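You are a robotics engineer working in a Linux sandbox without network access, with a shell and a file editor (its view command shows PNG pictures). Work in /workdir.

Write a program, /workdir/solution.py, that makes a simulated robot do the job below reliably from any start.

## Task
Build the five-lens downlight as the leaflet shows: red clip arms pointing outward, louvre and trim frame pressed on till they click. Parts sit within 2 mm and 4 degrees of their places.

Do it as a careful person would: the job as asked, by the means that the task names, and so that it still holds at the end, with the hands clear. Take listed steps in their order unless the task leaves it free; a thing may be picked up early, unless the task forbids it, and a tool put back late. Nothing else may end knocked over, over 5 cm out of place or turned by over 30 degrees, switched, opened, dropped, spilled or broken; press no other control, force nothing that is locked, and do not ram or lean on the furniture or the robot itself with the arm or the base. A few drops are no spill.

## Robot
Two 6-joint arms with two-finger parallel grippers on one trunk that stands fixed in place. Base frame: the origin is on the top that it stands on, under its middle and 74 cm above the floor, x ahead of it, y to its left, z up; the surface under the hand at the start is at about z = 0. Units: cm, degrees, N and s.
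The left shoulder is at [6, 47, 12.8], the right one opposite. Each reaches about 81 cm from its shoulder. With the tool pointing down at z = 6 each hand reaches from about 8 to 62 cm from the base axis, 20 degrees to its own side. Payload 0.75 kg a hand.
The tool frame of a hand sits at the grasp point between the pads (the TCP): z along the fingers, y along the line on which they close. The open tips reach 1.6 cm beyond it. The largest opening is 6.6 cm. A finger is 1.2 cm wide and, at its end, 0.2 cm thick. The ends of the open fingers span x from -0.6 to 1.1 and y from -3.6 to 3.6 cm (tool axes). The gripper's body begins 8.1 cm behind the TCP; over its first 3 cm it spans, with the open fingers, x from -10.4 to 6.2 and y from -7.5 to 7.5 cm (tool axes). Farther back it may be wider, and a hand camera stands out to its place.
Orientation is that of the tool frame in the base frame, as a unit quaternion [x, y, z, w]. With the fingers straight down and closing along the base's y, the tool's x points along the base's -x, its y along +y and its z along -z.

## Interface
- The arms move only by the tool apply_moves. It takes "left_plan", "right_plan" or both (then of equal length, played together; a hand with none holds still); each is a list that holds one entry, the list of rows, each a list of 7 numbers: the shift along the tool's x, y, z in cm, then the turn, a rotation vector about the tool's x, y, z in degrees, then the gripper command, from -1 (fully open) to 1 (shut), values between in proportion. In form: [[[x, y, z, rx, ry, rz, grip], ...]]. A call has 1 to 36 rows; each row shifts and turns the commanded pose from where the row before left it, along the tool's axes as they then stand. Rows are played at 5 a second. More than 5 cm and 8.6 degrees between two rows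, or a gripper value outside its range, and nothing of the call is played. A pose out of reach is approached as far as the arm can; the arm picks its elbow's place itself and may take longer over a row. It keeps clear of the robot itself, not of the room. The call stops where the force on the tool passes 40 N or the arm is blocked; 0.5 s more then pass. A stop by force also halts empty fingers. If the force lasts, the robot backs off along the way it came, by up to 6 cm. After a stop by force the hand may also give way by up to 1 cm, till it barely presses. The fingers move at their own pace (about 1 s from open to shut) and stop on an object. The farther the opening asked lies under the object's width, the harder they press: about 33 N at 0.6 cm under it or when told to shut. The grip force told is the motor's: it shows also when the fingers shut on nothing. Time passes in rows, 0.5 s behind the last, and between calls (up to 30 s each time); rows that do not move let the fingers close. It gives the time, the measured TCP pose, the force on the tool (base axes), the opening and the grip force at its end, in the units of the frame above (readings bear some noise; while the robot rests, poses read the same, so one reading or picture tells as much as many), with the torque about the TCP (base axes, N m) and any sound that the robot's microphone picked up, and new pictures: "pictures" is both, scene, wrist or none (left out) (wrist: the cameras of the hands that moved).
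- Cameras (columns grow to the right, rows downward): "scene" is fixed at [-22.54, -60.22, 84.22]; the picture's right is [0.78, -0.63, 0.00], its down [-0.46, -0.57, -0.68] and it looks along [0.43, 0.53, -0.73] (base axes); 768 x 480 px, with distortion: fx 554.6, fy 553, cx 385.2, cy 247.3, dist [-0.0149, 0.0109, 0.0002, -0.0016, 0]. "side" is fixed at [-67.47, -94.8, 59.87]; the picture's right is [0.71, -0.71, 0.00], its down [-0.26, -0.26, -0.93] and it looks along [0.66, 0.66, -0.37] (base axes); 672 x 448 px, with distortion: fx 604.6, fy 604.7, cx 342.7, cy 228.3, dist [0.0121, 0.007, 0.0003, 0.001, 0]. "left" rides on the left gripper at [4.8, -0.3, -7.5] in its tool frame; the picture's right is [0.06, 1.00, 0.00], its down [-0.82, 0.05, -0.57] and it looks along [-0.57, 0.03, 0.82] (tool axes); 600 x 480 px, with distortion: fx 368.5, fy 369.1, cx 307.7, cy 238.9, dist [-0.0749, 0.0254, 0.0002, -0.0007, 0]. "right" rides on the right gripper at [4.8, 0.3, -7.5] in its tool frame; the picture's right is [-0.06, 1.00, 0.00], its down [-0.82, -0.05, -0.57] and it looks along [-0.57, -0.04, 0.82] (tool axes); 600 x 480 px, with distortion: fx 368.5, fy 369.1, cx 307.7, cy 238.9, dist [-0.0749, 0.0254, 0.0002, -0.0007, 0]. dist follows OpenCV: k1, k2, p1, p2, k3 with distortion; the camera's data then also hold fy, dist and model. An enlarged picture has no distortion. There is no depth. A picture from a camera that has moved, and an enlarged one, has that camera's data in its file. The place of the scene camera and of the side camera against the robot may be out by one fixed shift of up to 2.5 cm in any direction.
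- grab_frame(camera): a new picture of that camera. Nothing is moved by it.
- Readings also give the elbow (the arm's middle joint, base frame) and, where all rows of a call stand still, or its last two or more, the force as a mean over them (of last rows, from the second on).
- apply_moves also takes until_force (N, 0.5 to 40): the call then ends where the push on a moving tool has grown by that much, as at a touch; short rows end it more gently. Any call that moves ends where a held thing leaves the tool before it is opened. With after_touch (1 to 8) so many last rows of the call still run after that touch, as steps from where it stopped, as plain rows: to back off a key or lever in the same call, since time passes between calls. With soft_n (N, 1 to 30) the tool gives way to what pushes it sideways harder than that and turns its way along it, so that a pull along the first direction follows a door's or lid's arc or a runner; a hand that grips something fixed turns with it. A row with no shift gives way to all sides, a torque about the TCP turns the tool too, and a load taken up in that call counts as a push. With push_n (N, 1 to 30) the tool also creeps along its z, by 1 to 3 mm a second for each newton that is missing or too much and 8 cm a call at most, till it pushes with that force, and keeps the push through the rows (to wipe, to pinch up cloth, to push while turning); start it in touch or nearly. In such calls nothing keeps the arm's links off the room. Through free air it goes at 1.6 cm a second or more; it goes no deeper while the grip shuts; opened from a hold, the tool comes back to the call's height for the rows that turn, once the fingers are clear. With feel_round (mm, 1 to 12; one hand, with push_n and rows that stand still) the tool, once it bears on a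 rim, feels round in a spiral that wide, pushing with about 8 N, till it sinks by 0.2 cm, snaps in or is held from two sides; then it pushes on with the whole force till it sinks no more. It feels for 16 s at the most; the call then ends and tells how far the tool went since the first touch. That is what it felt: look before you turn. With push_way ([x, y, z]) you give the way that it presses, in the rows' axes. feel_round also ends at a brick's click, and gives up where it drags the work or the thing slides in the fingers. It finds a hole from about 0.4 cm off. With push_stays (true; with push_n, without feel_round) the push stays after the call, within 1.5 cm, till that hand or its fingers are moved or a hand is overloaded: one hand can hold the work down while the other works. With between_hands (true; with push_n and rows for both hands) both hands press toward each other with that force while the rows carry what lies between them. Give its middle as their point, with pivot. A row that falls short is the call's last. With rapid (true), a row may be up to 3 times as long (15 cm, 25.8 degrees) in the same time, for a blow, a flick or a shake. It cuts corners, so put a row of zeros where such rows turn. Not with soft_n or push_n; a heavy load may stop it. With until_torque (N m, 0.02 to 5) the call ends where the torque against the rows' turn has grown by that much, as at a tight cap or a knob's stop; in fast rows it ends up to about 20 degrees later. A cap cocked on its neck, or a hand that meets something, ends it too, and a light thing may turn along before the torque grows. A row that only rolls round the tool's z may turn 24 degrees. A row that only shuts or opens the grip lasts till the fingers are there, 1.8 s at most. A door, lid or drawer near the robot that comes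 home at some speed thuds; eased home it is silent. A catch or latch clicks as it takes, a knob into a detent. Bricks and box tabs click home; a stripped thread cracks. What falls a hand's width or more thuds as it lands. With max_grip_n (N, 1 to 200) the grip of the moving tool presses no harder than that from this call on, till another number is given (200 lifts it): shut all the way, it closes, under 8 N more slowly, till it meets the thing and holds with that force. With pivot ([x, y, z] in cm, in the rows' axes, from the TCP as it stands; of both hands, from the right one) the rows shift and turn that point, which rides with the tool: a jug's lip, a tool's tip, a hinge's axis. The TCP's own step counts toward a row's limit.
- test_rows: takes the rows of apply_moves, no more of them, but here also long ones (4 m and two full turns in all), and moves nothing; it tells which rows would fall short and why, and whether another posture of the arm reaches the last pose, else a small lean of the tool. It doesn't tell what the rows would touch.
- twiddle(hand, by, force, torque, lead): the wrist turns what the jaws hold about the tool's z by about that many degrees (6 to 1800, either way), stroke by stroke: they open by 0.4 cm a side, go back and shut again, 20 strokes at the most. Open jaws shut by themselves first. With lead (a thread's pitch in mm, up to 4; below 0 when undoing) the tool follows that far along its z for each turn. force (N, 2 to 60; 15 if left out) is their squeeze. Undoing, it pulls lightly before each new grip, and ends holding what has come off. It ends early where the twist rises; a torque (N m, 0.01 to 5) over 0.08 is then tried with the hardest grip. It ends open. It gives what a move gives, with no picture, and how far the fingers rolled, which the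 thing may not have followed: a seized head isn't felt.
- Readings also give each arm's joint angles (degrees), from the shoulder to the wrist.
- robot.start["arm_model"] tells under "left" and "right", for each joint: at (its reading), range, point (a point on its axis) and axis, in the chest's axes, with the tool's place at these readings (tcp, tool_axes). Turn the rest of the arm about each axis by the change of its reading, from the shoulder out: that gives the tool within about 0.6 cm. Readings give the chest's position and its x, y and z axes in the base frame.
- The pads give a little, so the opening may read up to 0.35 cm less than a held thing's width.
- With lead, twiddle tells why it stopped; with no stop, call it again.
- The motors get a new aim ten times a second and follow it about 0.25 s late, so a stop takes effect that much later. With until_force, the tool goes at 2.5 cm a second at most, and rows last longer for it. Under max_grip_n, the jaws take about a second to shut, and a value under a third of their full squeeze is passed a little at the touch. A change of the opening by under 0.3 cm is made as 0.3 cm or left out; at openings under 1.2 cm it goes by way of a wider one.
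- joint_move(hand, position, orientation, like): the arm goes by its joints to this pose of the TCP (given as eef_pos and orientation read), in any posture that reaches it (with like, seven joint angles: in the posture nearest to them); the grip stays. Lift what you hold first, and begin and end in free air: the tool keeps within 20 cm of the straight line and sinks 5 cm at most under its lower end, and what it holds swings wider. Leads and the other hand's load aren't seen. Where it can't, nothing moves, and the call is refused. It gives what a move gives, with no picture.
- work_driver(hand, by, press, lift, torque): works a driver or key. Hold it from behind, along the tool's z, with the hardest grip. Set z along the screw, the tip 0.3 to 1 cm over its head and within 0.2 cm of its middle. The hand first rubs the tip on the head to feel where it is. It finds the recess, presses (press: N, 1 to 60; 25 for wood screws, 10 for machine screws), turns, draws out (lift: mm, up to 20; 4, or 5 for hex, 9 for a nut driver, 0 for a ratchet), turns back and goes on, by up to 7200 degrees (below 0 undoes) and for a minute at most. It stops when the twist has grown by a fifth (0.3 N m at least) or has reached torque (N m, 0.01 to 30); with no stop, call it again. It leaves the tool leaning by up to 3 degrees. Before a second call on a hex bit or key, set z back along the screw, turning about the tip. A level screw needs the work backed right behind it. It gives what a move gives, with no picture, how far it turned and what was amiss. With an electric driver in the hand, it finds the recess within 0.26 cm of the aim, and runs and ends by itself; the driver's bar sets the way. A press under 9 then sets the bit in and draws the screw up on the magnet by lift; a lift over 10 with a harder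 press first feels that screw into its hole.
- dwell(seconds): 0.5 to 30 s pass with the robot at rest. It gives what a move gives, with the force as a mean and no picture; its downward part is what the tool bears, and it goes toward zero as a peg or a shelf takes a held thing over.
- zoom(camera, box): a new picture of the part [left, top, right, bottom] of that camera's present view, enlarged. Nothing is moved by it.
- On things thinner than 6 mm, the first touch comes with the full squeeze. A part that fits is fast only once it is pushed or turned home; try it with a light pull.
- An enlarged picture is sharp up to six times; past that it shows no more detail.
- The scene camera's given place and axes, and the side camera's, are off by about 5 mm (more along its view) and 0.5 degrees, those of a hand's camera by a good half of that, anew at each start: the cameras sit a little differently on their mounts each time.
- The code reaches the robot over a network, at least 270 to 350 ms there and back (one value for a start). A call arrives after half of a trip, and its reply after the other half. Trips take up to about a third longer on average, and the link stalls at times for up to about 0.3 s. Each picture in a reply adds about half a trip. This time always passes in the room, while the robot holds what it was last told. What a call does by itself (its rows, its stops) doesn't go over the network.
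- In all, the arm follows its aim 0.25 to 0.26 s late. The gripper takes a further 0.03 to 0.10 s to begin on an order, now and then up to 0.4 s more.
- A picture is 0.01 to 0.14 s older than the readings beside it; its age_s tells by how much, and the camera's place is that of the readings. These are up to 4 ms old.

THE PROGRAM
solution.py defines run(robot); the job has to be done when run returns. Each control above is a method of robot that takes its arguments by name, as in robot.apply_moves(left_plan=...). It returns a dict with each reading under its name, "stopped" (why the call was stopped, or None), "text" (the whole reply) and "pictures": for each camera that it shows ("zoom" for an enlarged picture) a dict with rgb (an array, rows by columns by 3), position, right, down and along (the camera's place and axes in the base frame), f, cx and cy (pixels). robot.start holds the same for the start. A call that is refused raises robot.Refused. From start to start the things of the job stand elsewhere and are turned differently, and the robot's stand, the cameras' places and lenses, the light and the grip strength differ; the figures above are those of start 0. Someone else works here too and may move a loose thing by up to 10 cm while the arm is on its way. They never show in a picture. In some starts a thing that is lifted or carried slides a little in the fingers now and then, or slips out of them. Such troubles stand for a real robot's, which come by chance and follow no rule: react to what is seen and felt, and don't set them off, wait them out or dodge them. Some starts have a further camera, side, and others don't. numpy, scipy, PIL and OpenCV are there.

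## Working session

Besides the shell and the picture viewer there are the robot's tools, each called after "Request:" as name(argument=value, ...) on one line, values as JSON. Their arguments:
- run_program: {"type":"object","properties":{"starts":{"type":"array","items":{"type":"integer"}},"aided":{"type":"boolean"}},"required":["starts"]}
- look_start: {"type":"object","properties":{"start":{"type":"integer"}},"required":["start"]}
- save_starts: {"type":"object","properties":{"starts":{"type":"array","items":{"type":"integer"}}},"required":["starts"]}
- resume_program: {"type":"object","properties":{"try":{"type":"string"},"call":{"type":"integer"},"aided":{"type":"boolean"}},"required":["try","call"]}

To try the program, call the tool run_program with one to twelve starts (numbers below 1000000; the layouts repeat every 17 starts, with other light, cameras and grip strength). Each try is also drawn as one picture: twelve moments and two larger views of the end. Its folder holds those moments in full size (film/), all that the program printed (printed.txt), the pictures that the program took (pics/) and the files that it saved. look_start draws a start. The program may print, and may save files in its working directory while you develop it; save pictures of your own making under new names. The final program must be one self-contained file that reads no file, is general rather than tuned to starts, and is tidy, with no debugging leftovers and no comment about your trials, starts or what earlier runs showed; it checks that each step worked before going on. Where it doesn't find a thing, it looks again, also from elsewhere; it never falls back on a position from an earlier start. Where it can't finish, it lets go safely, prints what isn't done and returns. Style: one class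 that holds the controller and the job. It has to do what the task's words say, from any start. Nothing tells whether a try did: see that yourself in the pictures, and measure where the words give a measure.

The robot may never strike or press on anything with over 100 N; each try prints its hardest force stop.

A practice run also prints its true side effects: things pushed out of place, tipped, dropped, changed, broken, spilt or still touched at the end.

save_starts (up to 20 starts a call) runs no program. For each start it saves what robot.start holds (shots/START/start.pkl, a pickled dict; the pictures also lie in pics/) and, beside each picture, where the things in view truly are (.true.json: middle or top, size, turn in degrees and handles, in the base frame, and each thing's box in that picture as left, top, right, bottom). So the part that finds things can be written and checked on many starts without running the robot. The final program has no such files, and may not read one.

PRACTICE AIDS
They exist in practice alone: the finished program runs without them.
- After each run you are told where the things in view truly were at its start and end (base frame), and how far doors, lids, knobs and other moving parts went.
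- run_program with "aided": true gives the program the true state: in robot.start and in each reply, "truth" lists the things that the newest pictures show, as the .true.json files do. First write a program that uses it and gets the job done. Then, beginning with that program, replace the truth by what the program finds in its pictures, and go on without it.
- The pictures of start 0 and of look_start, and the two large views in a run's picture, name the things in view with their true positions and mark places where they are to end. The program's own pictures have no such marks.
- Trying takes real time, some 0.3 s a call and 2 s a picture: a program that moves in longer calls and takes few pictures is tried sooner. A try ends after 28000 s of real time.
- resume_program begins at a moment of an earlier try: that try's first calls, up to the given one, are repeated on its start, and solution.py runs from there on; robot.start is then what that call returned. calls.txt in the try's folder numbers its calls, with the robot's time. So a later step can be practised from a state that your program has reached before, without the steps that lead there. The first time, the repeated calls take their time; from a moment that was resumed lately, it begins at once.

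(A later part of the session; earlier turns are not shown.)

```bash
cd /workdir && cat dev/src/e_motion.py dev/src/f_sight.py
```

```text
# ------------------------------------------------------------- controller and job

SIDE_WALL, FRONT_WALL = 57.5, 64.0  # the arms keep inside these
MAST_BALLS = np.array([[0, 0, 2.5, 6.0]] + [[-0.27 * z, 0, z, 3.8] for z in range(8, 70, 4)])
FOOT_BALLS = np.array([[x, y, z, r] for x, y, _ in SHOULDER.values() for z, r in ((0, 8), (11, 6))])
PARKED = {"left": standing(32, 44, 180, 22), "right": standing(32, -47, 180, 22)}
SITE_BALLS = np.array([[x, 0, 2, 3.2 if abs(x) < 8 else 2.0] for x in range(-10, 11, 2)])
APPROACH = 9.0  # a part is first looked at from this far above its grasp
PLAY = 1.3  # the fingers open this much wider than the part
HOVER = 3.0  # a part is lined up this far above its seat


def sidestep(kind):
    """How far a held part must move aside for the camera to see what is below it."""
    return 2.0 + 0.75 * WIDTH[kind]


@dataclass(eq=False)
class Thing:
    """Something on the table.  A part has a pose in the hand while it is held, and
    a seat in the body's frame once it is fitted."""
    kind: str
    pose: np.ndarray
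    in_hand: np.ndarray = None
    seat: np.ndarray = None
    fast: bool = False  # whether it has clicked
    seen_by: str = None  # the hand that has last seen it from close by


class Setback(Exception):
    """An attempt went wrong in a way that another attempt may put right."""


class Downlight:
    """Drives the two arms and builds the downlight step by step."""

    def __init__(self, robot):
        self.robot = robot
        self.state = robot.start
        self.random = np.random.default_rng(0)
        self.offsets = {hand: np.zeros(6) for hand in HANDS}  # true joint angles less read ones
        self.doubt = {hand: np.diag([0.5, 0.6, 0.8, 2.5, 2.5, 3.0]) ** 2 for hand in HANDS}
        self.aim = {hand: self.joints(hand) for hand in HANDS}  # commanded joint angles
        self.slack = {hand: np.zeros(6) for hand in HANDS}
        self.aim_known = {hand: False for hand in HANDS}
        self.opening = {hand: FULL_GAP for hand in HANDS}
        self.mount = {}
        self.held = {hand: None for hand in HANDS}
        self.things = []
        self.body = Thing("body", np.eye(4))
        self.last_seen = []  # where to look first for something that has gone missing
        self.product = shape_of("body")  # the body with all that has been fitted to it

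    # ---- readings

    def joints(self, hand):
        tool = shift(*self.state[f"{hand}_eef_pos"])
        tool[:3, :3] = Rotation.from_quat(self.state[f"{hand}_orientation"]).as_matrix()
        return posture(hand, tool @ TOOL_TO_PINCH) + self.offsets[hand]

    def pose(self, hand):
        return hand_pose(hand, self.joints(hand))

    def gap(self, hand):
        return self.state[f"{hand}_finger_gap"]

    # ---- moving

    def rows(self, hand, postures):
        commands = np.array([self.aim[hand], *postures]) - self.offsets[hand]
        tools = hand_pose(hand, commands) @ inv(TOOL_TO_PINCH)
        grip = 1 - 2 * self.opening[hand] / FULL_GAP
        return [[*map(float, seen_from(a, b)), grip] for a, b in zip(tools, tools[1:])]

    def play(self, hand, postures, rest=1, **options):
        """Lead the command through postures.  Returns False if the call was cut short."""
        postures = list(postures)
        postures += [postures[-1] if postures else self.aim[hand]] * rest
        for first in range(0, len(postures), 36):
            batch = postures[first:first + 36]
            lag = self.aim[hand] - self.joints(hand)
            plan = {f"{hand}_plan": [self.rows(hand, batch)]}
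            self.state = self.robot.apply_moves(**plan, **options)
            if self.state["stopped"] or "out of reach" in self.state["text"]:
                self.aim[hand], self.slack[hand] = self.joints(hand), np.zeros(6)
                self.aim_known[hand] = False
                return False
            self.aim[hand] = batch[-1]
            taken_up = batch[-1] - self.joints(hand) - lag
            self.slack[hand] = np.clip(self.slack[hand] + taken_up, -DEAD_BAND, DEAD_BAND)
        return True

    def reset_aim(self, hand):
        """Command the pose that the hand has, since rows only ever add to the command."""
        joints = self.joints(hand)
        try:
            self.state = self.robot.joint_move(hand=hand, position=self.state[f"{hand}_eef_pos"],
                                               orientation=self.state[f"{hand}_orientation"])
        except self.robot.Refused:
            return
        self.aim[hand], self.aim_known[hand] = joints, True

    def lead(self, hand, change):
        """What each joint's command needs in addition to get over its friction."""
        share = np.clip(np.abs(change) / [0.04, 0.08, 0.08, 0.08, 0.08, 0.12], 0, 1) ** 2
        return share * (DEAD_BAND * np.sign(change) - self.slack[hand]) * [1, 1, 1, 0, 0, 1]

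    def glide(self, hand, goal, pace=1.5, rest=1, **options):
        """Move the measured pose along a straight line to goal, pace cm to a row."""
        here = self.pose(hand)
        step = between(here, goal)
        count = int(max(norm(step[:3]) / pace, norm(step[3:]) / (3 * pace))) + 1
        line = np.array([moved(here, step * n / count) for n in range(1, count + 1)])
        changes = posture(hand, line) - self.joints(hand)
        if np.isnan(changes).any() or np.abs(np.diff(changes, axis=0, prepend=0)).max() > 30:
            return False
        return self.play(hand, self.aim[hand] + self.lead(hand, changes[-1]) + changes, rest, **options)

    def nudge(self, hand, error):
        """One small move that takes out an error, above all in x, y and heading."""
        weights = np.array([30, 30, 10, 1, 1, 5.0])
        rates = jacobian(hand, self.joints(hand)) * weights[:, None]
        change = np.linalg.solve(rates.T @ rates + np.diag([1, 8, 4, 1, 1, 0.2]), rates.T @ (weights * error))
        return self.play(hand, [self.aim[hand] + self.lead(hand, change) + change * [1, 1, 1, 0.8, 0.8, 1]])

    def settle(self, hand, goal, within=0.06, tries=8):
        """Nudge the hand until it rests on goal.  Returns whether it does."""
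        for _ in range(tries):
            error = between(self.pose(hand), goal)
            if norm(error[:2]) < within and np.all(
                    np.abs(error[2:]) < np.array([0.0, 0.7, 0.7, 0.1]) + 2 * within):
                return True
            error[2:5] -= np.clip(error[2:5], [-0.04, -0.4, -0.4], [0.04, 0.4, 0.4])
            if norm(error[:3]) > 2 or norm(error[3:]) > 6 or not self.nudge(hand, error):
                return False
        return False

    def reach(self, hand, goal, within=0.15, pace=1.5):
        """Glide to goal and settle there."""
        if not self.glide(hand, goal, pace):
            raise Setback("the arm was stopped")
        self.settle(hand, goal, within)
        if norm(between(self.pose(hand), goal)[:3]) > 0.3 + 2 * within:
            raise Setback("the arm fell short")

    def set_opening(self, hand, opening):
        self.opening[hand] = float(np.clip(opening, 0, FULL_GAP))
        self.play(hand, [], rest=2)

    # ---- keeping clear

    def clearance(self, balls, ignore=(), floor=0.0):
        """Least distance from balls to the table and the things on it."""
        centres, radii = balls[..., :3], balls[..., 3]
        room = centres[..., 2] - floor
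        for thing in self.things:
            if thing not in ignore and thing not in self.held.values():
                for planes in bounds_of(thing.kind):
                    planes = planes @ inv(thing.pose)
                    room = np.minimum(room, (centres @ planes[:, :3].T + planes[:, 3]).max(-1))
        return (room - radii).min(-1)

    def arm_room(self, hand, joints, extra=None, ignore=(), floor=0.0, other_parked=False):
        """Least distance from an arm to the room, the things and the rest of the robot."""
        result = np.full(joints.shape[:-1], -9.0)
        possible = joint_room(hand, joints - self.offsets[hand]) >= 0
        balls = arm_balls(hand, joints[possible], extra)
        other = HANDS[hand == "left"]
        other_joints = posture(other, PARKED[other]) if other_parked else self.joints(other)
        trunk = np.vstack([MAST_BALLS, arm_balls(other, other_joints, finger_balls(5)[::8])])
        room = self.clearance(balls, ignore, floor)
        room = np.minimum(room, ([FRONT_WALL, SIDE_WALL] - balls[..., :2] - balls[..., 3:]).min((-1, -2)))
        for mine, fixed in ((balls, trunk), (balls[..., len(UPPER_ARM_BALLS) + 1:, :], FOOT_BALLS)):
            square = ((mine[..., :3] ** 2).sum(-1)[..., None] + (fixed[:, :3] ** 2).sum(-1)
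                      - 2 * mine[..., :3] @ fixed[:, :3].T)
            apart = np.sqrt(np.maximum(square, 0)) - mine[..., 3:] - fixed[:, 3]
            room = np.minimum(room, apart.min((-1, -2)))
        result[possible] = room
        return result

    def load_balls(self, hand):
        """Balls round the fingertips and round what they hold, with a margin."""
        balls = np.array([[0, side * self.gap(hand) / 2, z, 1.5] for side in SIDES for z in (1, 5)])
        part = self.held[hand]
        return np.vstack([balls, placed_balls(part.in_hand, part_balls(part.kind))]) if part else balls

    def routes(self, hand, start, end):
        """Lists of postures that lead clear of everything from start to end, shortest first."""
        extra = self.load_balls(hand)

        def room(joints):
            return self.arm_room(hand, joints, extra, floor=2.5)

        def clear(a, b):
            line = room(np.linspace(a, b, int(np.abs(b - a).max() / 3) + 3))
            return line.min() >= min(0.5, line[0] - 0.3, line[-1] - 0.3)

        start = np.clip(start, *(np.add(limit[hand], self.offsets[hand]) + margin
                                 for limit, margin in ((JOINT_LOW, 0.01), (JOINT_HIGH, -0.01))))
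        if clear(start, end):
            yield [end]
        middle = (start + end) / 2
        for size in (8, 20, 40):
            detours = middle + self.random.normal(size=(120, 6)) * size * [1, 1, 1, 0.6, 0.6, 2]
            detours = detours[room(detours) > 2]
            for via in detours[np.argsort(norm(detours - middle, axis=1))][:25]:
                if clear(start, via) and clear(via, end):
                    yield [via, end]
        for _ in range(150):
            vias = np.array([start, end]) + self.random.normal(size=(2, 6)) * [15, 20, 25, 10, 20, 30]
            if room(vias).min() > 2 and clear(start, vias[0]) and clear(*vias) and clear(vias[1], end):
                yield [*vias, end]

    @staticmethod
    def path(hand, corners, pace):
        """Postures along straight joint moves, with the hand no more than pace cm apart."""
        postures = []
        for a, b in zip(corners, corners[1:]):
            time = np.linspace(0, 1, 41)
            line = hand_pose(hand, a + (b - a) * time[:, None])
            steps = np.array([between(p, q) for p, q in zip(line, line[1:])])
            cost = np.maximum((norm(steps[:, :3], axis=1) + 0.03 * norm(steps[:, 3:], axis=1)) / pace,
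                              norm(steps[:, 3:], axis=1) / 7.5)
            total = np.r_[0, np.cumsum(cost + 1e-6)]
            marks = np.cumsum([0.4, 0.7] + [1.0] * int(max(total[-1] - 1, 0)) + [0.7, 0.35])
            share = np.interp(marks / marks[-1] * total[-1], total, time)
            postures += list(a + (b - a) * share[:, None])
        return postures

    def passable(self, hand, postures):
        """Whether the robot's own check lets the hand follow postures."""
        stride = len(postures) // 35 + 1
        rows = self.rows(hand, postures[::-1][::stride][::-1])
        try:
            return "fall short" not in self.robot.test_rows(**{f"{hand}_plan": [rows]})["text"]
        except self.robot.Refused:
            return False

    def travel(self, hand, goal):
        """Bring the hand through free air to goal.  Returns whether it got there."""
        if not self.aim_known[hand]:
            self.reset_aim(hand)
        start, end = self.aim[hand], posture(hand, goal)
        if joint_room(hand, end - self.offsets[hand]) < 0:
            return False
        for _, route in zip(range(6), self.routes(hand, start, end)):
            postures = self.path(hand, [start, *route], 3.0 if self.held[hand] else 4.5)
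            if self.passable(hand, postures):
                if not self.play(hand, postures, rest=2):
                    return False
                last = end - [start, *route][-2]
                self.slack[hand] = np.where(np.abs(last) > 2, DEAD_BAND * np.sign(last), self.slack[hand])
                return True
        return False

    def park(self, hand):
        there = norm(between(self.pose(hand), PARKED[hand]) / [1, 1, 1, 3, 3, 3]) < 6
        return there or self.travel(hand, PARKED[hand])

    def make_way_for(self, hand):
        if not self.park(HANDS[hand == "left"]):
            raise Setback("the other arm could not make way")

    # ---- seeing

    def grab(self, hand):
        """A picture from a hand's camera, with the readings that go with it."""
        self.play(hand, [], pictures="wrist")
        return self.state["pictures"][hand]

    def calibrate(self, hand):
        """Find from the look of the fingertips where the camera sits on the hand."""
        picture = self.grab(hand)
        mount, gap = inv(self.pose(hand)) @ camera_pose(picture), self.gap(hand)
        view = masked(make_view(picture, mount), [finger_corners(gap, side, 3.2, 7.2) for side in SIDES])
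        fingers = make_shape(painted(DARK, [finger_corners(gap, side, 0, 4) for side in SIDES]), 0.05)
        found = locate(view, fingers, variants(view, np.eye(4), depths=(-0.05, 0, 0.05)), 21,
                       spread=(1.0, 0.01))
        self.mount[hand] = inv(found.pose) @ mount if found.support > 0.5 else mount
        return found.support > 0.5

    def view(self, hand, picture, load=False):
        """A hand's picture without what the robot hides; with load, what it holds stays in."""
        pose, gap, part = self.pose(hand), self.gap(hand), self.held[hand]
        view = make_view(picture, pose @ self.mount[hand])
        view = masked(view, [carry(pose, finger_corners(width, side, *stretch)) for side in SIDES
                             for width, stretch in ((gap, (0, 7.2)), (gap + 1, (3, 7.2)), (gap + 3, (4, 7.2)))], 3)
        if part and not load:
            view = masked(view, [carry(pose @ part.in_hand, shape_of(part.kind).corners)], 7)
        return view

    def look(self, hand):
        return self.view(hand, self.grab(hand))

    def known(self, kind):
        """The things of a kind that are known and not yet fitted."""
        return [thing for thing in self.things if thing.kind == kind and thing.seat is None]

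    def assembly(self):
        return [thing for thing in self.things if thing.kind == "body" or thing.seat is not None]

    def shape(self, thing):
        return self.product if thing.kind == "body" else shape_of(thing.kind)

    def neighbours(self, thing):
        """Shapes and poses of the things that may show beside or in front of a thing."""
        return [(self.shape(other), other.pose) for other in self.things
                if other is not thing and other.seat is None and other.kind != "leaflet"
                and other not in self.held.values() and norm((other.pose - thing.pose)[:2, 3])
                < self.shape(other).high[0] + self.shape(thing).high[0] + 2]

    def note(self, kind, pose, thing=None):
        """Record where a thing is.  What is fitted to the body goes with it."""
        if thing is None and kind not in SMALL:
            thing = self.body if kind == "body" else next(iter(self.known(kind)), None)
        thing = thing or Thing(kind, pose)
        if thing not in self.things:
            self.things.append(thing)
        thing.pose = pose
        if kind == "body":
            for part in self.things:
                if part.seat is not None:
                    part.pose = pose @ part.seat
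        return thing

    def level(self, hand, fits):
        """Learn a hand's joint offsets from fits of things that lie flat on the table."""
        doubt = self.doubt[hand] + np.diag([0.05, 0.1, 0.1, 0.25, 0.25, 0.2]) ** 2
        rates, change = jacobian(hand, self.joints(hand)), np.zeros(6)
        for found in fits:
            lever = (found.pose - self.pose(hand))[:3, 3]
            effect = np.vstack([rates[2] + np.radians(np.cross(rates[3:].T, lever)[:, 2]), rates[3:5]])
            flat = standing(*found.pose[:2, 3], heading_of(found.pose))
            miss = between(found.pose, flat)[2:5] - effect @ change
            noise = 4 * found.covariance[2:5, 2:5] + np.diag([0.15, 0.8, 0.8]) ** 2
            weight = inv(effect @ doubt @ effect.T + noise)
            if miss @ weight @ miss < 16:
                gain = doubt @ effect.T @ weight
                change, doubt = change + gain @ miss, doubt - gain @ effect @ doubt
        self.doubt[hand] = doubt
        self.offsets[hand], self.aim[hand] = self.offsets[hand] + change, self.aim[hand] + change

    def find_leaflet(self, view, guesses):
        found = locate(view, shape_of("leaflet"), guesses, 27, keep=5, spread=(3, 2))
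        if found.support > 0.5 and found.share > 0.2:
            self.note("leaflet", grounded(view, found.pose, 0.0))

    def take_stock(self, hand):
        """Look through a hand's camera and bring the list of things up to date."""
        picture = self.grab(hand)
        view, before = self.view(hand, picture), self.pose(hand)
        taken = [thing.kind for thing in self.things if thing.seat is not None or thing in self.held.values()]
        shapes = {kind: self.product if kind == "body" else shape_of(kind)
                  for kind in ("kit", "body", "carrier", "louvre", "trim") if kind not in taken}
        facing = {"kit": [np.ones(3), -np.ones(3)], "body": [self.body.pose[:3, X]]}
        fits = {kind: find_long(view, shape, facing=facing.get(kind)) for kind, shape in shapes.items()}
        fits = {kind: found for kind, found in fits.items() if found}
        self.level(hand, fits.values())
        change = self.pose(hand) @ inv(before)
        poses = {kind: change @ found.pose for kind, found in fits.items()}
        if "body" in poses and self.body.seen_by:
            if norm(between(self.body.pose, poses["body"]) / [1, 1, 2, 9, 9, 4]) < 2.5:
                poses["body"] = self.body.pose
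            else:
                self.body.seen_by = None
        seen = [self.note(kind, pose) for kind, pose in poses.items()]

        view = self.view(hand, picture)
        for leaflet in self.known("leaflet"):
            if shows(view, carry(leaflet.pose, np.linspace([0, -21, 0], [0, 21, 0], 20))).mean() > 0.4:
                self.find_leaflet(view, variants(view, leaflet.pose, (-4, 0, 4), slides=(-3, 0, 3)))
            view = masked(view, [carry(leaflet.pose, shape_of("leaflet").corners)])
        view = masked(view, [box(-1, 1, -1, 1, -1, 1) * 0.8 * ball[3] + ball[:3] for ball in MAST_BALLS[:10]])
        kit = next((thing.pose for thing in self.known("kit")), None)
        under = [] if kit is None else [(shape_of("kit"), kit)]
        if "board" not in taken:
            found = find_long(view, shape_of("board"), kit, under, 1.5)
            seen += [self.note("board", found.pose)] if found else []
        for kind in SMALL:
            seen += self.note_small(view, kind, kit, under)
        for thing in list(self.things):
            if thing.kind in SEATS and thing.seat is None and thing not in seen + list(self.held.values()):
                if shows(view, carry(thing.pose, part_balls(thing.kind)[:, None, :3]
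                                     + box(-1, 1, -1, 1, 0, 0)).reshape(-1, 3)).mean() > 0.9:
                    self.things.remove(thing)
        return seen

    def note_small(self, view, kind, kit, under):
        """Record the loose lenses or clips that a view shows, and return them."""
        large = [thing for thing in self.things if thing.kind not in (kind, "kit", "leaflet", "lens")
                 or thing.seat is not None]
        seen = []
        for score, mark in spot(view, MARKS[kind][0], [0], 24, kit):
            x, y = mark[:2, 3]
            covered = any((planes @ inv(thing.pose) @ [x, y, thing.pose[2, 3] + 0.1, 1]).max() < 0.3
                          for thing in large if thing not in self.held.values()
                          for planes in bounds_of(thing.kind))
            if score < 0.35 or covered:
                continue
            on_kit = kit is not None and np.all(np.abs(inv(kit) @ [x, y, 0, 1])[:2] < shape_of("kit").high[:2])
            found = find_small(view, kind, (x, y, 0.6 * on_kit), under)
            if found.support < {"lens": 0.66, "clip": 0.5}[kind] or found.share < 0.7:
                continue
            distance = {thing: norm((thing.pose - found.pose)[:2, 3]) for thing in self.known(kind)
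                        if thing not in self.held.values()}
            if all(distance[thing] > 1.5 for thing in seen):
                near = [thing for thing in distance if distance[thing] < 3.5 and thing not in seen]
                seen.append(self.note(kind, found.pose, min(near, key=distance.get, default=None)))
        return seen

    def track(self, view, thing, reach=15, spread=(1.0, 3.0)):
        """Fit a thing close to where it is expected."""
        found = locate(view, self.shape(thing), variants(view, thing.pose, (-2, 0, 2), (-0.03, 0, 0.03)),
                       reach, self.neighbours(thing), keep=2, spread=spread)
        self.log("  track", thing.kind, round(found.support, 2), seen_from(thing.pose, found.pose))
        if found.support < 0.45:
            raise Setback(f"the {thing.kind} is not where it was")
        return found.pose

    def check_hold(self, hand, picture):
        """See how the hand holds its part.  Returns whether the part has slid in the fingers."""
        part, pose = self.held[hand], self.pose(hand)
        if self.gap(hand) < WIDTH[part.kind] - 0.6:
            raise Setback(f"the {part.kind} is not in the fingers")
        view, shape, before = self.view(hand, picture, load=True), self.shape(part), pose @ part.in_hand
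        behind = [(self.shape(thing), thing.pose) for thing in self.things
                  if thing is not part and thing.seat is None and norm((thing.pose - pose)[:2, 3]) < 40]
        kept = fit(view, shape, before, behind, reaches=(3, 2), spread=(0.01, 0.1))
        found = fit(view, shape, before, behind, spread=(0.4, 3.0))
        if max(kept.support, found.support) < 0.72 or norm(between(before, found.pose)[:3]) > 0.15:
            guesses = [pose @ turn(Y, pitch) @ shift(x, 0, z) @ part.in_hand
                       for pitch in (-20, -10, -4, 0, 4, 10, 20) for x in (-1, 0, 1) for z in (-0.5, 0)]
            found = max(found, locate(view, shape, guesses, 15, behind, keep=5, spread=(0.4, 3.0)),
                        key=lambda f: f.support)
        if found.support < kept.support + 0.03:
            found = kept
        self.log("  hold", round(kept.support, 2), round(found.support, 2), seen_from(before, found.pose))
        if found.support < 0.45:
            raise Setback(f"the {part.kind} is not seen in the fingers")
        part.in_hand = inv(pose) @ found.pose
        return norm(between(before, found.pose) / [1, 1, 1, 10, 10, 10]) > 0.15

    # ---- searching

    def vantages(self, hand, target, distance, across=False):
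        """Hand poses from which the camera sees the pose target, the most convenient first.
        With across, the target's length lies across the picture, above the fingertips."""
        angles = np.array(list(product(range(0, 360, 15), (-5, 10, 20, 30, 40))), float)
        slant = target @ turn(Z, angles[:, 0]) @ turn(Y, angles[:, 1])
        poses = slant @ shift(z=distance) @ turn(Y, -12 if across else -20) @ shift(-4.4, 0, -9.15)
        joints = posture(hand, poses)
        room = self.arm_room(hand, joints, self.load_balls(hand), floor=4.0)
        sight = carry(slant, np.array([[0, 0, z] for z in np.linspace(4, distance, 12)]))
        hidden = (norm(sight[:, :, None] - MAST_BALLS[:, :3], axis=-1) < MAST_BALLS[:, 3]).any((1, 2))
        cost = (np.abs(np.nan_to_num(joints) - self.joints(hand)).max(1) / 6 + 40 * hidden
                + np.abs(angles[:, 1] - 10 - 10 * across) - 2 * np.minimum(room, 4)
                + across * 60 * np.cos(np.radians(angles[:, 0])) ** 2)
        return [poses[i] for i in np.argsort(cost) if room[i] > 1]

    def face(self, hand, target, distance, across=False):
        """Bring a hand's camera to where it sees target.  Returns whether that worked."""
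        self.make_way_for(hand)
        if not self.held[hand]:
            self.opening[hand] = FULL_GAP
        return any(self.travel(hand, pose) for pose in self.vantages(hand, target, distance, across)[:3])

    def hints(self, kinds):
        """Places where the scene camera shows something like these parts."""
        for hand in HANDS:
            self.park(hand)
        picture = self.robot.grab_frame(camera="scene")["pictures"]["scene"]
        view, places = make_view(picture, camera_pose(picture)), []
        kit = next((thing.pose for thing in self.known("kit")), None)
        for kind in kinds:
            shape, headings = (MARKS[kind][0], [0]) if kind in SMALL else (shape_of(kind), np.arange(0, 180, 6))
            spots = [pose[:2, 3] for score, pose in spot(view, shape, headings, 20, kit) if score > 0.3]
            places += [place for place in spots if self.clearance(np.array([[*place, 1, 0]]), floor=-9) > 4][:3]
        return places

    def missing(self, wanted):
        return [kind for kind in dict.fromkeys(wanted) if len(self.known(kind)) < wanted.count(kind)]

    def search(self, wanted, near=()):
        """Look until the wanted kinds of part are known: near the given places, where the
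        scene camera hints, and then all over the table."""
        def places():
            yield from near
            yield from self.hints(self.missing(wanted))
            for side, x, y in product(SIDES, (45, 25, 5), (42, 24, 6)):
                yield np.array([x, side * y]) + self.random.uniform(-3, 3, 2)

        for x, y in places() if self.missing(wanted) else ():
            hand = next((hand for hand in HANDS if self.held[hand]), HANDS[int(y < 0)])
            if self.face(hand, shift(x, y), 34):
                self.take_stock(hand)
            if not self.missing(wanted):
                break
        return not self.missing(wanted)

    def survey(self):
        """Find the leaflet, calibrate both hands and look the table over."""
        picture = self.state["pictures"]["scene"]
        self.find_leaflet(make_view(picture, camera_pose(picture)), [
            standing(*place) for place in product(range(25, 60, 10), range(-20, 21, 10), range(-14, 15, 7))])
        for hand in HANDS:
            self.park(hand)
            self.calibrate(hand)
        for hand, side in zip(HANDS[::-1], SIDES[::-1]):
            for x, y in ((34, 30), (14, 26), (8, 8), (30, 6)):
                if self.face(hand, shift(x, side * y), 42):
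                    self.take_stock(hand)
```

```bash
cd /workdir && cat dev/src/g_plan.py dev/src/h_job.py
```

```text
    # ---- planning

    def pose_costs(self, hand, poses, ignore=()):
        """How awkward hand poses are for the arm; infinite where it cannot take them up."""
        joints = posture(hand, poses)
        room = self.arm_room(hand, joints, ignore=ignore, other_parked=True)
        freedom = joint_room(hand, joints - self.offsets[hand])
        stretch = np.maximum(-38 - joints[..., 2], 0) / 12
        cost = tilt_of(poses) / 20 + np.maximum(2.5 - room, 0) + np.maximum(4 - freedom, 0) / 2 + stretch ** 2
        return np.where(room > 0.3, cost, np.inf)

    def pick_costs(self, hand, thing, pose=None, chosen=slice(None)):
        """Cost of picking a thing up, for each of its symmetries (rows) and grasps (columns)."""
        kind, pose = thing.kind, thing.pose if pose is None else pose
        choices, awkward = (values[chosen] for values in grasps(kind))
        poses = (pose @ symmetries(kind))[:, None] @ choices
        cost = np.where(np.abs(poses[..., 2, 1]) < 0.2, awkward, np.inf)
        ignore = [thing] + (self.assembly() if kind == "body" else [])
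        for stage in (poses, poses @ shift(z=APPROACH), shift(z=5) @ poses):
            cost[cost < np.inf] += self.pose_costs(hand, stage[cost < np.inf], ignore) / 2
        fingers = np.vstack([finger_balls(WIDTH[kind] + spare) for spare in (0, PLAY)])
        floor = carry(pose, shape_of(kind).corners)[:, 2].min() - (kind == "board")
        room = self.clearance(placed_balls(poses[cost < np.inf], fingers), ignore, floor - 0.3)
        cost[cost < np.inf] += np.where(room > 0, 8 * np.maximum(0.6 - room, 0), np.inf)
        return cost

    def place_costs(self, hand, kind, seat, choices):
        """Cost of bringing a part to a seat (in the base frame), by symmetry and grasp."""
        seats, aside = (seat @ symmetries(kind, True))[:, None], sidestep(kind)
        stages = (np.eye(4), shift(0, aside, HOVER), shift(0, -aside, HOVER), shift(0, 0, HOVER + 5))
        poses = np.array([seats @ stage @ choices for stage in stages])
        return self.pose_costs(hand, poses, self.assembly()).sum(0) / 2

    def direct_costs(self, hand, kind, seat):
        """For each grasp, the cost of fitting a part to a seat with it."""
        choices, costs = grasps(kind)
        good = suits(kind, choices)
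        costs = np.full(len(costs), np.inf)
        costs[good] = self.place_costs(hand, kind, seat, choices[good]).min(0)
        return costs

    def free_places(self, balls, ignore):
        """Poses in the middle of the table at which balls have room, with that room."""
        x, y, heading = np.array(list(product(range(16, 44, 3), range(-18, 19, 3), range(0, 360, 15)))).T
        poses = turn(Z, heading)
        poses[:, 0, 3], poses[:, 1, 3] = x, y
        room = self.clearance(placed_balls(poses, balls), ignore, floor=-9)
        return poses[room > 1.2], room[room > 1.2]

    def choose_site(self):
        """Where to build: the body's own place, unless another one is much easier."""
        body = self.body
        parts = [thing for thing in self.things if thing.kind in SEATS and thing.seat is None]
        picks = {(hand, part): self.pick_costs(hand, part).min(0) for hand in HANDS for part in parts}

        def cost(site):
            total = 0.0
            for kind in ("clip", "louvre", "lens"):
                for seat in SEATS[kind][::4 if kind == "lens" else 1]:
                    fitting = {hand: self.direct_costs(hand, kind, site @ seat) for hand in HANDS}
                    total += min(costs.min() for costs in fitting.values())
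                    alike = [part for part in parts if part.kind == kind
                             or kind == "louvre" and part.kind not in SMALL]
                    for part in alike:
                        direct = min((picks[hand, part] + fitting[hand]).min() for hand in HANDS)
                        total += min(direct, 25) / (1 + (kind in SMALL))
                    if total == np.inf:
                        return total
            return total

        sites, room = self.free_places(SITE_BALLS, [body])
        half = sites[:, 1, 0] >= 0
        sites, room = sites[half], np.minimum(room[half], 4)
        order = np.argsort(norm(sites[:, :2, 3] - [29, 2], axis=1) - 2 * room)[:70]
        options = [(cost(sites[i]) + 20 - 3 * room[i], sites[i]) for i in order]
        here = standing(*body.pose[:2, 3], heading_of(body.pose))
        if self.clearance(placed_balls(here, SITE_BALLS), [body], floor=-9) > 0:
            options.append((cost(here) - 12, None))
        best, site = min(options, key=lambda option: option[0], default=(np.inf, None))
        if best == np.inf:
            raise Setback("there is no room to build")
        return site

    def choose_rest(self, hand, seats):
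        """Where to set the held part down, so that it can best be fitted from there."""
        part = self.held[hand]
        kind, grasp = part.kind, inv(part.in_hand)
        balls = part_balls(kind) + [0, 0, 0, 1.0]
        places, room = self.free_places(balls, [])
        body = self.body.pose
        places = places[norm((places[:, None, :2, 3] - carry(body, SITE_BALLS[:, :3])[:, :2]), axis=-1).min(1) > 6]
        fitting = {other: np.min([self.direct_costs(other, kind, body @ seat) for seat in seats], 0)
                   for other in HANDS}
        usual = ATTITUDES[kind][0] if kind in SMALL else np.eye(4)
        as_it_lay = turn(Z, -heading_of(part.pose)) @ shift(*-part.pose[:3, 3]) @ part.pose
        options = []
        for extra, attitude in ((0, usual), (30, as_it_lay)):
            poses = places @ resting(kind, attitude)
            cost = sum(self.pose_costs(hand, shift(z=z) @ poses @ grasp) for z in (0, 7)) / 2 + extra
            cost += norm(poses[:, :2, 3] - [28, 0], axis=1) / 4
            for i in [i for i in np.argsort(cost + self.random.uniform(0, 3, len(cost))) if cost[i] < np.inf][:60]:
                after = min((self.pick_costs(other, part, poses[i], costs < np.inf) + costs[costs < np.inf])
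                            .min(initial=np.inf) for other, costs in fitting.items())
                options.append((cost[i] + min(after, 50), poses[i]))
            if options and min(option[0] for option in options) < 30:
                break
        if not options:
            raise Setback(f"there is no room to set the {kind} down")
        return min(options, key=lambda option: option[0])[1]

    # ---- handling parts

    def choose_grasp(self, hand, thing, extra):
        """The best grasp, given an extra cost for each.  The thing's pose is turned to suit it."""
        poses = thing.pose @ symmetries(thing.kind)
        choices = grasps(thing.kind)[0]
        swing = np.abs(posture(hand, poses[:, None] @ choices) - self.joints(hand)).max(-1)
        cost = self.pick_costs(hand, thing) + extra + np.nan_to_num(swing) / 60
        if cost.min() == np.inf:
            raise Setback(f"the {thing.kind} cannot be gripped as planned")
        row, column = np.unravel_index(cost.argmin(), cost.shape)
        thing.pose = poses[row]
        return choices[column]

    def pick(self, hand, thing, extra=0.0):
        """Pick a thing up, steering the fingers round it by the hand's camera."""
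        kind = thing.kind
        self.make_way_for(hand)
        self.opening[hand] = min(WIDTH[kind] + PLAY, FULL_GAP)
        for _ in range(3):
            grasp = self.choose_grasp(hand, thing, extra)
            above = thing.pose @ grasp @ shift(z=APPROACH)
            if norm(between(self.pose(hand), above) / [1, 1, 1, 5, 5, 5]) < 3.5 and thing.seen_by == hand:
                break
            if not self.travel(hand, above):
                raise Setback(f"there is no way to the {kind}")
            if thing not in self.take_stock(hand):
                self.lose(thing)
                self.note(kind, self.track(self.view(hand, self.state["pictures"][hand]), thing, 30), thing)
            thing.seen_by = hand
        for height in (3.0, 0.5):
            self.reach(hand, thing.pose @ grasp @ shift(z=height), 0.12)
            self.note(kind, self.track(self.look(hand), thing), thing)
        self.settle(hand, thing.pose @ grasp, 0.05)
        self.set_opening(hand, WIDTH[kind] - 1.0)
        thing.in_hand = inv(self.pose(hand)) @ thing.pose
        thing.in_hand[1, 3] = 0.0
        self.held[hand] = thing
        if abs(self.gap(hand) - WIDTH[kind] + 0.1) > 0.4:
            self.let_go(hand)
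            raise Setback(f"the fingers missed the {kind}")
        self.glide(hand, shift(z=5) @ self.pose(hand), 1.0)
        self.check_hold(hand, self.grab(hand))

    def lose(self, thing):
        """Strike a thing off the list, and remember where to look for it first."""
        self.last_seen = [thing.pose[:2, 3]]
        thing.seen_by = None
        if thing in self.things:
            self.things.remove(thing)

    def let_go(self, hand):
        """Open the fingers a little and lift them clear."""
        part, self.held[hand] = self.held[hand], None
        self.note(part.kind, self.pose(hand) @ part.in_hand, part)
        self.set_opening(hand, max(WIDTH[part.kind], self.gap(hand)) + 0.9)
        self.glide(hand, shift(z=2.5) @ self.pose(hand), 0.6, rest=0)
        self.glide(hand, shift(z=4.5) @ self.pose(hand))

    def lower(self, hand, goal):
        """Step down to goal, keeping on line, or until something bears the hand.
        Returns the height that is left."""
        owed, free_aim = 0.0, self.aim[hand]
        while owed < 0.6:
            error = between(self.pose(hand), goal)
            height = -error[2]
            if height < 0.06:
                return height
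            error[2] = -min(height + 0.03, 0.3)
            error[3:5] -= np.clip(error[3:5], -0.4, 0.4)
            if not self.nudge(hand, error * np.r_[[owed < 0.2] * 2, 1, [owed < 0.2] * 3]):
                raise Setback("the arm was stopped")
            sunk = height - (self.pose(hand) - goal)[2, 3]
            owed = max(owed - error[2] - 1.3 * sunk, 0.0)
            if sunk > 0.08:
                free_aim = self.aim[hand]
        self.play(hand, [free_aim])
        return (self.pose(hand) - goal)[2, 3]

    def press(self, hand, most, sink):
        """Push straight down, harder and harder up to most newtons, until it snaps or the hand
        has sunk by sink.  Returns whether it snapped."""
        start, nominal, top = self.aim[hand], self.joints(hand), self.pose(hand)
        give = -np.degrees(np.degrees(jacobian(hand, nominal)[2]) / 100 / STIFFNESS)  # per newton
        trim, snapped = np.zeros(6), False
        for force in range(4, most + 1, 2):
            free = self.play(hand, [start + give * force + trim])
            snapped = bool(re.search("heard:.*(snap|click)", self.state["text"]))
            self.log("press", force, between(top, self.pose(hand)), self.state[f"{hand}_wrist_force"], snapped)
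            if not free:
                return snapped
            if snapped or (top - self.pose(hand))[2, 3] > sink:
                break
            drift = ((self.pose(hand) - top) @ inv(WRIST_TO_PINCH))[:2, 3]
            trim += posture(hand, shift(*-drift) @ top) - nominal
        self.play(hand, np.linspace(self.aim[hand], start, 4)[1:])
        return snapped

    def press_home(self, hand, part):
        """Press on the rim of a part that lies on its seat with both fingertips."""
        self.opening[hand] = PRESSED[part.kind]
        self.note("body", self.body.pose)
        touches = part.pose @ symmetries(part.kind)[:, None] @ shift(z=shape_of(part.kind).high[2]) @ turn(Y, [0, 5, -5])
        costs = self.pose_costs(hand, touches, self.assembly())
        touch = inv(part.pose) @ touches[np.unravel_index(costs.argmin(), costs.shape)]
        if not self.travel(hand, part.pose @ touch @ shift(z=6)):
            raise Setback(f"there is no way to the {part.kind}")
        for height in (3.0, 0.6):
            self.note("body", self.track(self.look(hand), self.body, 21))
            self.reach(hand, part.pose @ touch @ shift(z=height), 0.1)
        self.lower(hand, shift(z=-0.5) @ part.pose @ touch)
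        part.fast = self.press(hand, 36, 0.5)
        self.glide(hand, shift(z=5) @ self.pose(hand), 1.0)
        if not part.fast:
            raise Setback(f"the {part.kind} did not click")

    def set_down(self, hand, pose):
        """Stand the held part on the table at pose."""
        part = self.held[hand]
        if not self.travel(hand, shift(z=7) @ pose @ inv(part.in_hand)):
            raise Setback(f"there is no way to set the {part.kind} down")
        self.take_stock(hand)
        self.check_hold(hand, self.state["pictures"][hand])
        if self.clearance(placed_balls(pose, part_balls(part.kind)), floor=-9) < 0.3:
            raise Setback("something is in the way")
        goal = pose @ inv(part.in_hand)
        self.reach(hand, shift(z=1.2) @ goal, 0.3)
        self.lower(hand, shift(z=-1.5) @ goal)
        self.let_go(hand)
        part.seen_by = None

    def over_seat(self, hand, seat, aside=0.0, height=0.0):
        """The hand's pose when its part is that far beside and above a seat."""
        return self.body.pose @ seat @ shift(0, aside, height) @ inv(self.held[hand].in_hand)

    def line_up(self, hand, seat):
        """Find the body exactly, and bring the held part over a seat.  The part hides its seat,
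        so the body is seen from both sides, which also cancels errors in the hand's heading."""
        aside = sidestep(self.held[hand].kind)
        if not self.travel(hand, self.over_seat(hand, seat, aside, HOVER + 3.5)):
            raise Setback("there is no way to the body")
        fits = []
        for y in (None, aside, -aside):
            if y:
                self.reach(hand, self.over_seat(hand, seat, y, HOVER), 0.3)
            picture = self.grab(hand)
            self.check_hold(hand, picture)
            self.body.seen_by = None
            fits.append(self.track(self.view(hand, picture), self.body, spread=(1.0, 2.0)))
            self.note("body", fits[-1]).seen_by = hand
        self.log("two sides", seen_from(fits[1], fits[2]))
        self.note("body", moved(fits[1], between(fits[1], fits[2]) / 2))
        self.reach(hand, self.over_seat(hand, seat, height=HOVER), 0.2)

    def place(self, hand, seat):
        """Put the held part into a seat, given in the body's frame, and let go of it."""
        part = self.held[hand]
        self.line_up(hand, seat)
        for _ in range(3):
            self.reach(hand, self.over_seat(hand, seat, height=ENTRY[part.kind] + 0.5), 0.05, 0.8)
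            if not self.check_hold(hand, self.grab(hand)):
                break
        self.log("entry", between(self.pose(hand), self.over_seat(hand, seat)))
        self.lower(hand, self.over_seat(hand, seat, height=-0.15))
        self.check_hold(hand, self.grab(hand))
        error = seen_from(self.body.pose @ seat, self.pose(hand) @ part.in_hand)
        self.log("lowered", error)
        if error[2] > 0.6 or part.kind not in SMALL and error[2] + 0.12 * abs(error[4]) > 0.7:
            self.glide(hand, shift(z=4) @ self.pose(hand), 0.8)
            raise Setback(f"the {part.kind} did not go in")
        part.fast = part.kind not in PRESSED or self.press(hand, 24, 0.25)
        self.let_go(hand)

    def see_body(self, hand):
        """Look at the body from the side, and return that view."""
        for _ in range(3):
            if not self.search(["body"], self.last_seen):
                break
            body = self.body
            target = standing(*body.pose[:2, 3], heading_of(body.pose), 3.0)
            if not self.face(hand, target, 20, across=True):
                break
            view = self.look(hand)
            try:
                self.note("body", self.track(view, body, 15 if body.seen_by == hand else 45))
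                body.seen_by = hand
                return view
            except Setback:
                if body not in self.take_stock(hand):
                    self.lose(body)
        raise Setback("the body cannot be seen")

    def inspect(self, hand, part, seat):
        """Check that a part sits in its seat, and if so count it as fitted."""
        view, body = self.see_body(hand), self.body
        found = fit(view, shape_of(part.kind), body.pose @ seat, [(self.product, body.pose)], spread=(0.3, 3.0))
        error = seen_from(body.pose @ seat, found.pose)
        self.log("inspect", part.kind, round(found.support, 2), error)
        if found.support < 0.5 or norm(error[:3]) > 0.25 or norm(error[3:]) > 5:
            part.pose = found.pose
            raise Setback(f"the {part.kind} does not sit right")
        part.seat, part.pose = seat, body.pose @ seat
        self.product = make_shape(self.product.solids + [
            (carry(seat, corners), colour) for corners, colour in shape_of(part.kind).solids], 0.15)

    # ---- the job

    def free_seats(self, kind):
        taken = [thing.seat[:3, 3] for thing in self.things if thing.kind == kind and thing.seat is not None]
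        return [seat for seat in SEATS[kind] if all(norm(seat[:3, 3] - place) > 1 for place in taken)]

    def to_do(self):
        return [kind for kind in SEATS for _ in self.free_seats(kind)]

    def holder(self):
        return next((hand for hand in HANDS if self.held[hand]), None)

    def set_up_body(self):
        """Leave the body where both arms can work on it, or carry it to such a place."""
        if not self.holder() and not self.search(["body"], self.last_seen):
            raise Setback("the body was not found")
        body, site = self.body, self.choose_site()
        self.log("site", None if site is None else (site[:2, 3], heading_of(site)))
        if site is None and not self.holder():
            return
        sites = site @ symmetries("body")
        if not self.holder():
            choices = grasps("body")[0]
            extra = {hand: sum(self.pose_costs(hand, shift(z=z) @ sites[:, None] @ choices, [body])
                               for z in (0, 7)).min(0) for hand in HANDS}
            hand = min(HANDS, key=lambda hand: (self.pick_costs(hand, body) + extra[hand]).min())
            self.pick(hand, body, extra[hand])
        hand = self.holder()
        self.set_down(hand, sites[self.pose_costs(hand, sites @ inv(body.in_hand)).argmin()])
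        self.see_body(hand)

    def fetch(self, kind):
        """Pick up a part of this kind, if possible with a grasp that lets it be fitted."""
        if not self.search([kind, "body"], self.last_seen):
            raise Setback(f"no {kind} was found")
        body, options = self.body, []
        for hand in HANDS:
            fitting = np.min([self.direct_costs(hand, kind, body.pose @ seat) for seat in self.free_seats(kind)], 0)
            extra = np.minimum(fitting, 40)
            for thing in self.known(kind):
                options.append(((self.pick_costs(hand, thing) + extra).min() - (body.seen_by == hand),
                                hand, thing, extra))
        cost, hand, thing, extra = min(options, key=lambda option: option[0])
        self.log("fetch", kind, hand, round(cost, 1), thing.pose[:3, 3])
        if cost == np.inf:
            raise Setback(f"the {kind} is out of reach")
        if cost < 39 and body.seen_by != hand:
            self.see_body(hand)
        thing.seen_by = None
        self.pick(hand, thing, extra)

    def add(self, kind):
        """Fit one part of this kind, by way of the table if it needs a new grasp."""
        for _ in range(4):
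            if not self.holder():
                self.fetch(kind)
            hand, body = self.holder(), self.body
            part, seats = self.held[hand], self.free_seats(kind)
            grasp = inv(part.in_hand)
            self.log("in hand", seen_from(np.eye(4), grasp), self.gap(hand))
            cost = np.array([self.place_costs(hand, kind, body.pose @ seat, grasp[None])[:, 0] for seat in seats])
            if suits(kind, grasp, spare=1.0) and cost.min() < np.inf:
                if body.seen_by != hand:
                    self.see_body(hand)
                cost += np.abs(symmetries(kind, True)[:, 0, 1]) * 3
                number, variant = np.unravel_index(cost.argmin(), cost.shape)
                seat = seats[number] @ symmetries(kind, True)[variant]
                self.place(hand, seat)
                self.inspect(hand, part, seat)
                return
            self.set_down(hand, self.choose_rest(hand, seats))
        raise Setback(f"no grasp of the {kind} lets it be fitted")

    def recover(self):
        """After a setback, lift the hands clear and forget what they no longer hold."""
        for hand in HANDS:
            part = self.held[hand]
            if part and self.gap(hand) < WIDTH[part.kind] - 0.6:
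                self.held[hand] = None
                self.lose(part)
                self.last_seen.insert(0, self.pose(hand)[:2, 3])
            if self.pose(hand)[2, 3] < 9:
                self.glide(hand, shift(z=10 - self.pose(hand)[2, 3]) @ self.pose(hand), 1.0)

    def persist(self, step, *arguments, tries=6):
        """Carry out a step, and try it again after a setback."""
        for attempt in range(tries):
            try:
                return step(*arguments)
            except Setback as setback:
                print(f"Setback: {setback}.")
                self.recover()
                if attempt == tries - 1:
                    raise

    def build(self):
        """Do the whole job, and say what is left undone if that proves impossible."""
        try:
            self.persist(self.survey)
            self.persist(self.search, ["body"] + self.to_do())
            self.persist(self.set_up_body)
            while self.to_do():
                self.persist(self.add, self.to_do()[0])
                for part in self.assembly()[1:]:
                    if part.kind in PRESSED and not part.fast:
                        self.persist(self.press_home, self.body.seen_by, part)
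            print("The downlight is built.")
        except Setback:
            print("Not fitted:", ", ".join(self.to_do()))
        for hand in HANDS:
            self.park(hand)

    def log(self, *words):
        pass


def run(robot):
    Downlight(robot).build()
```

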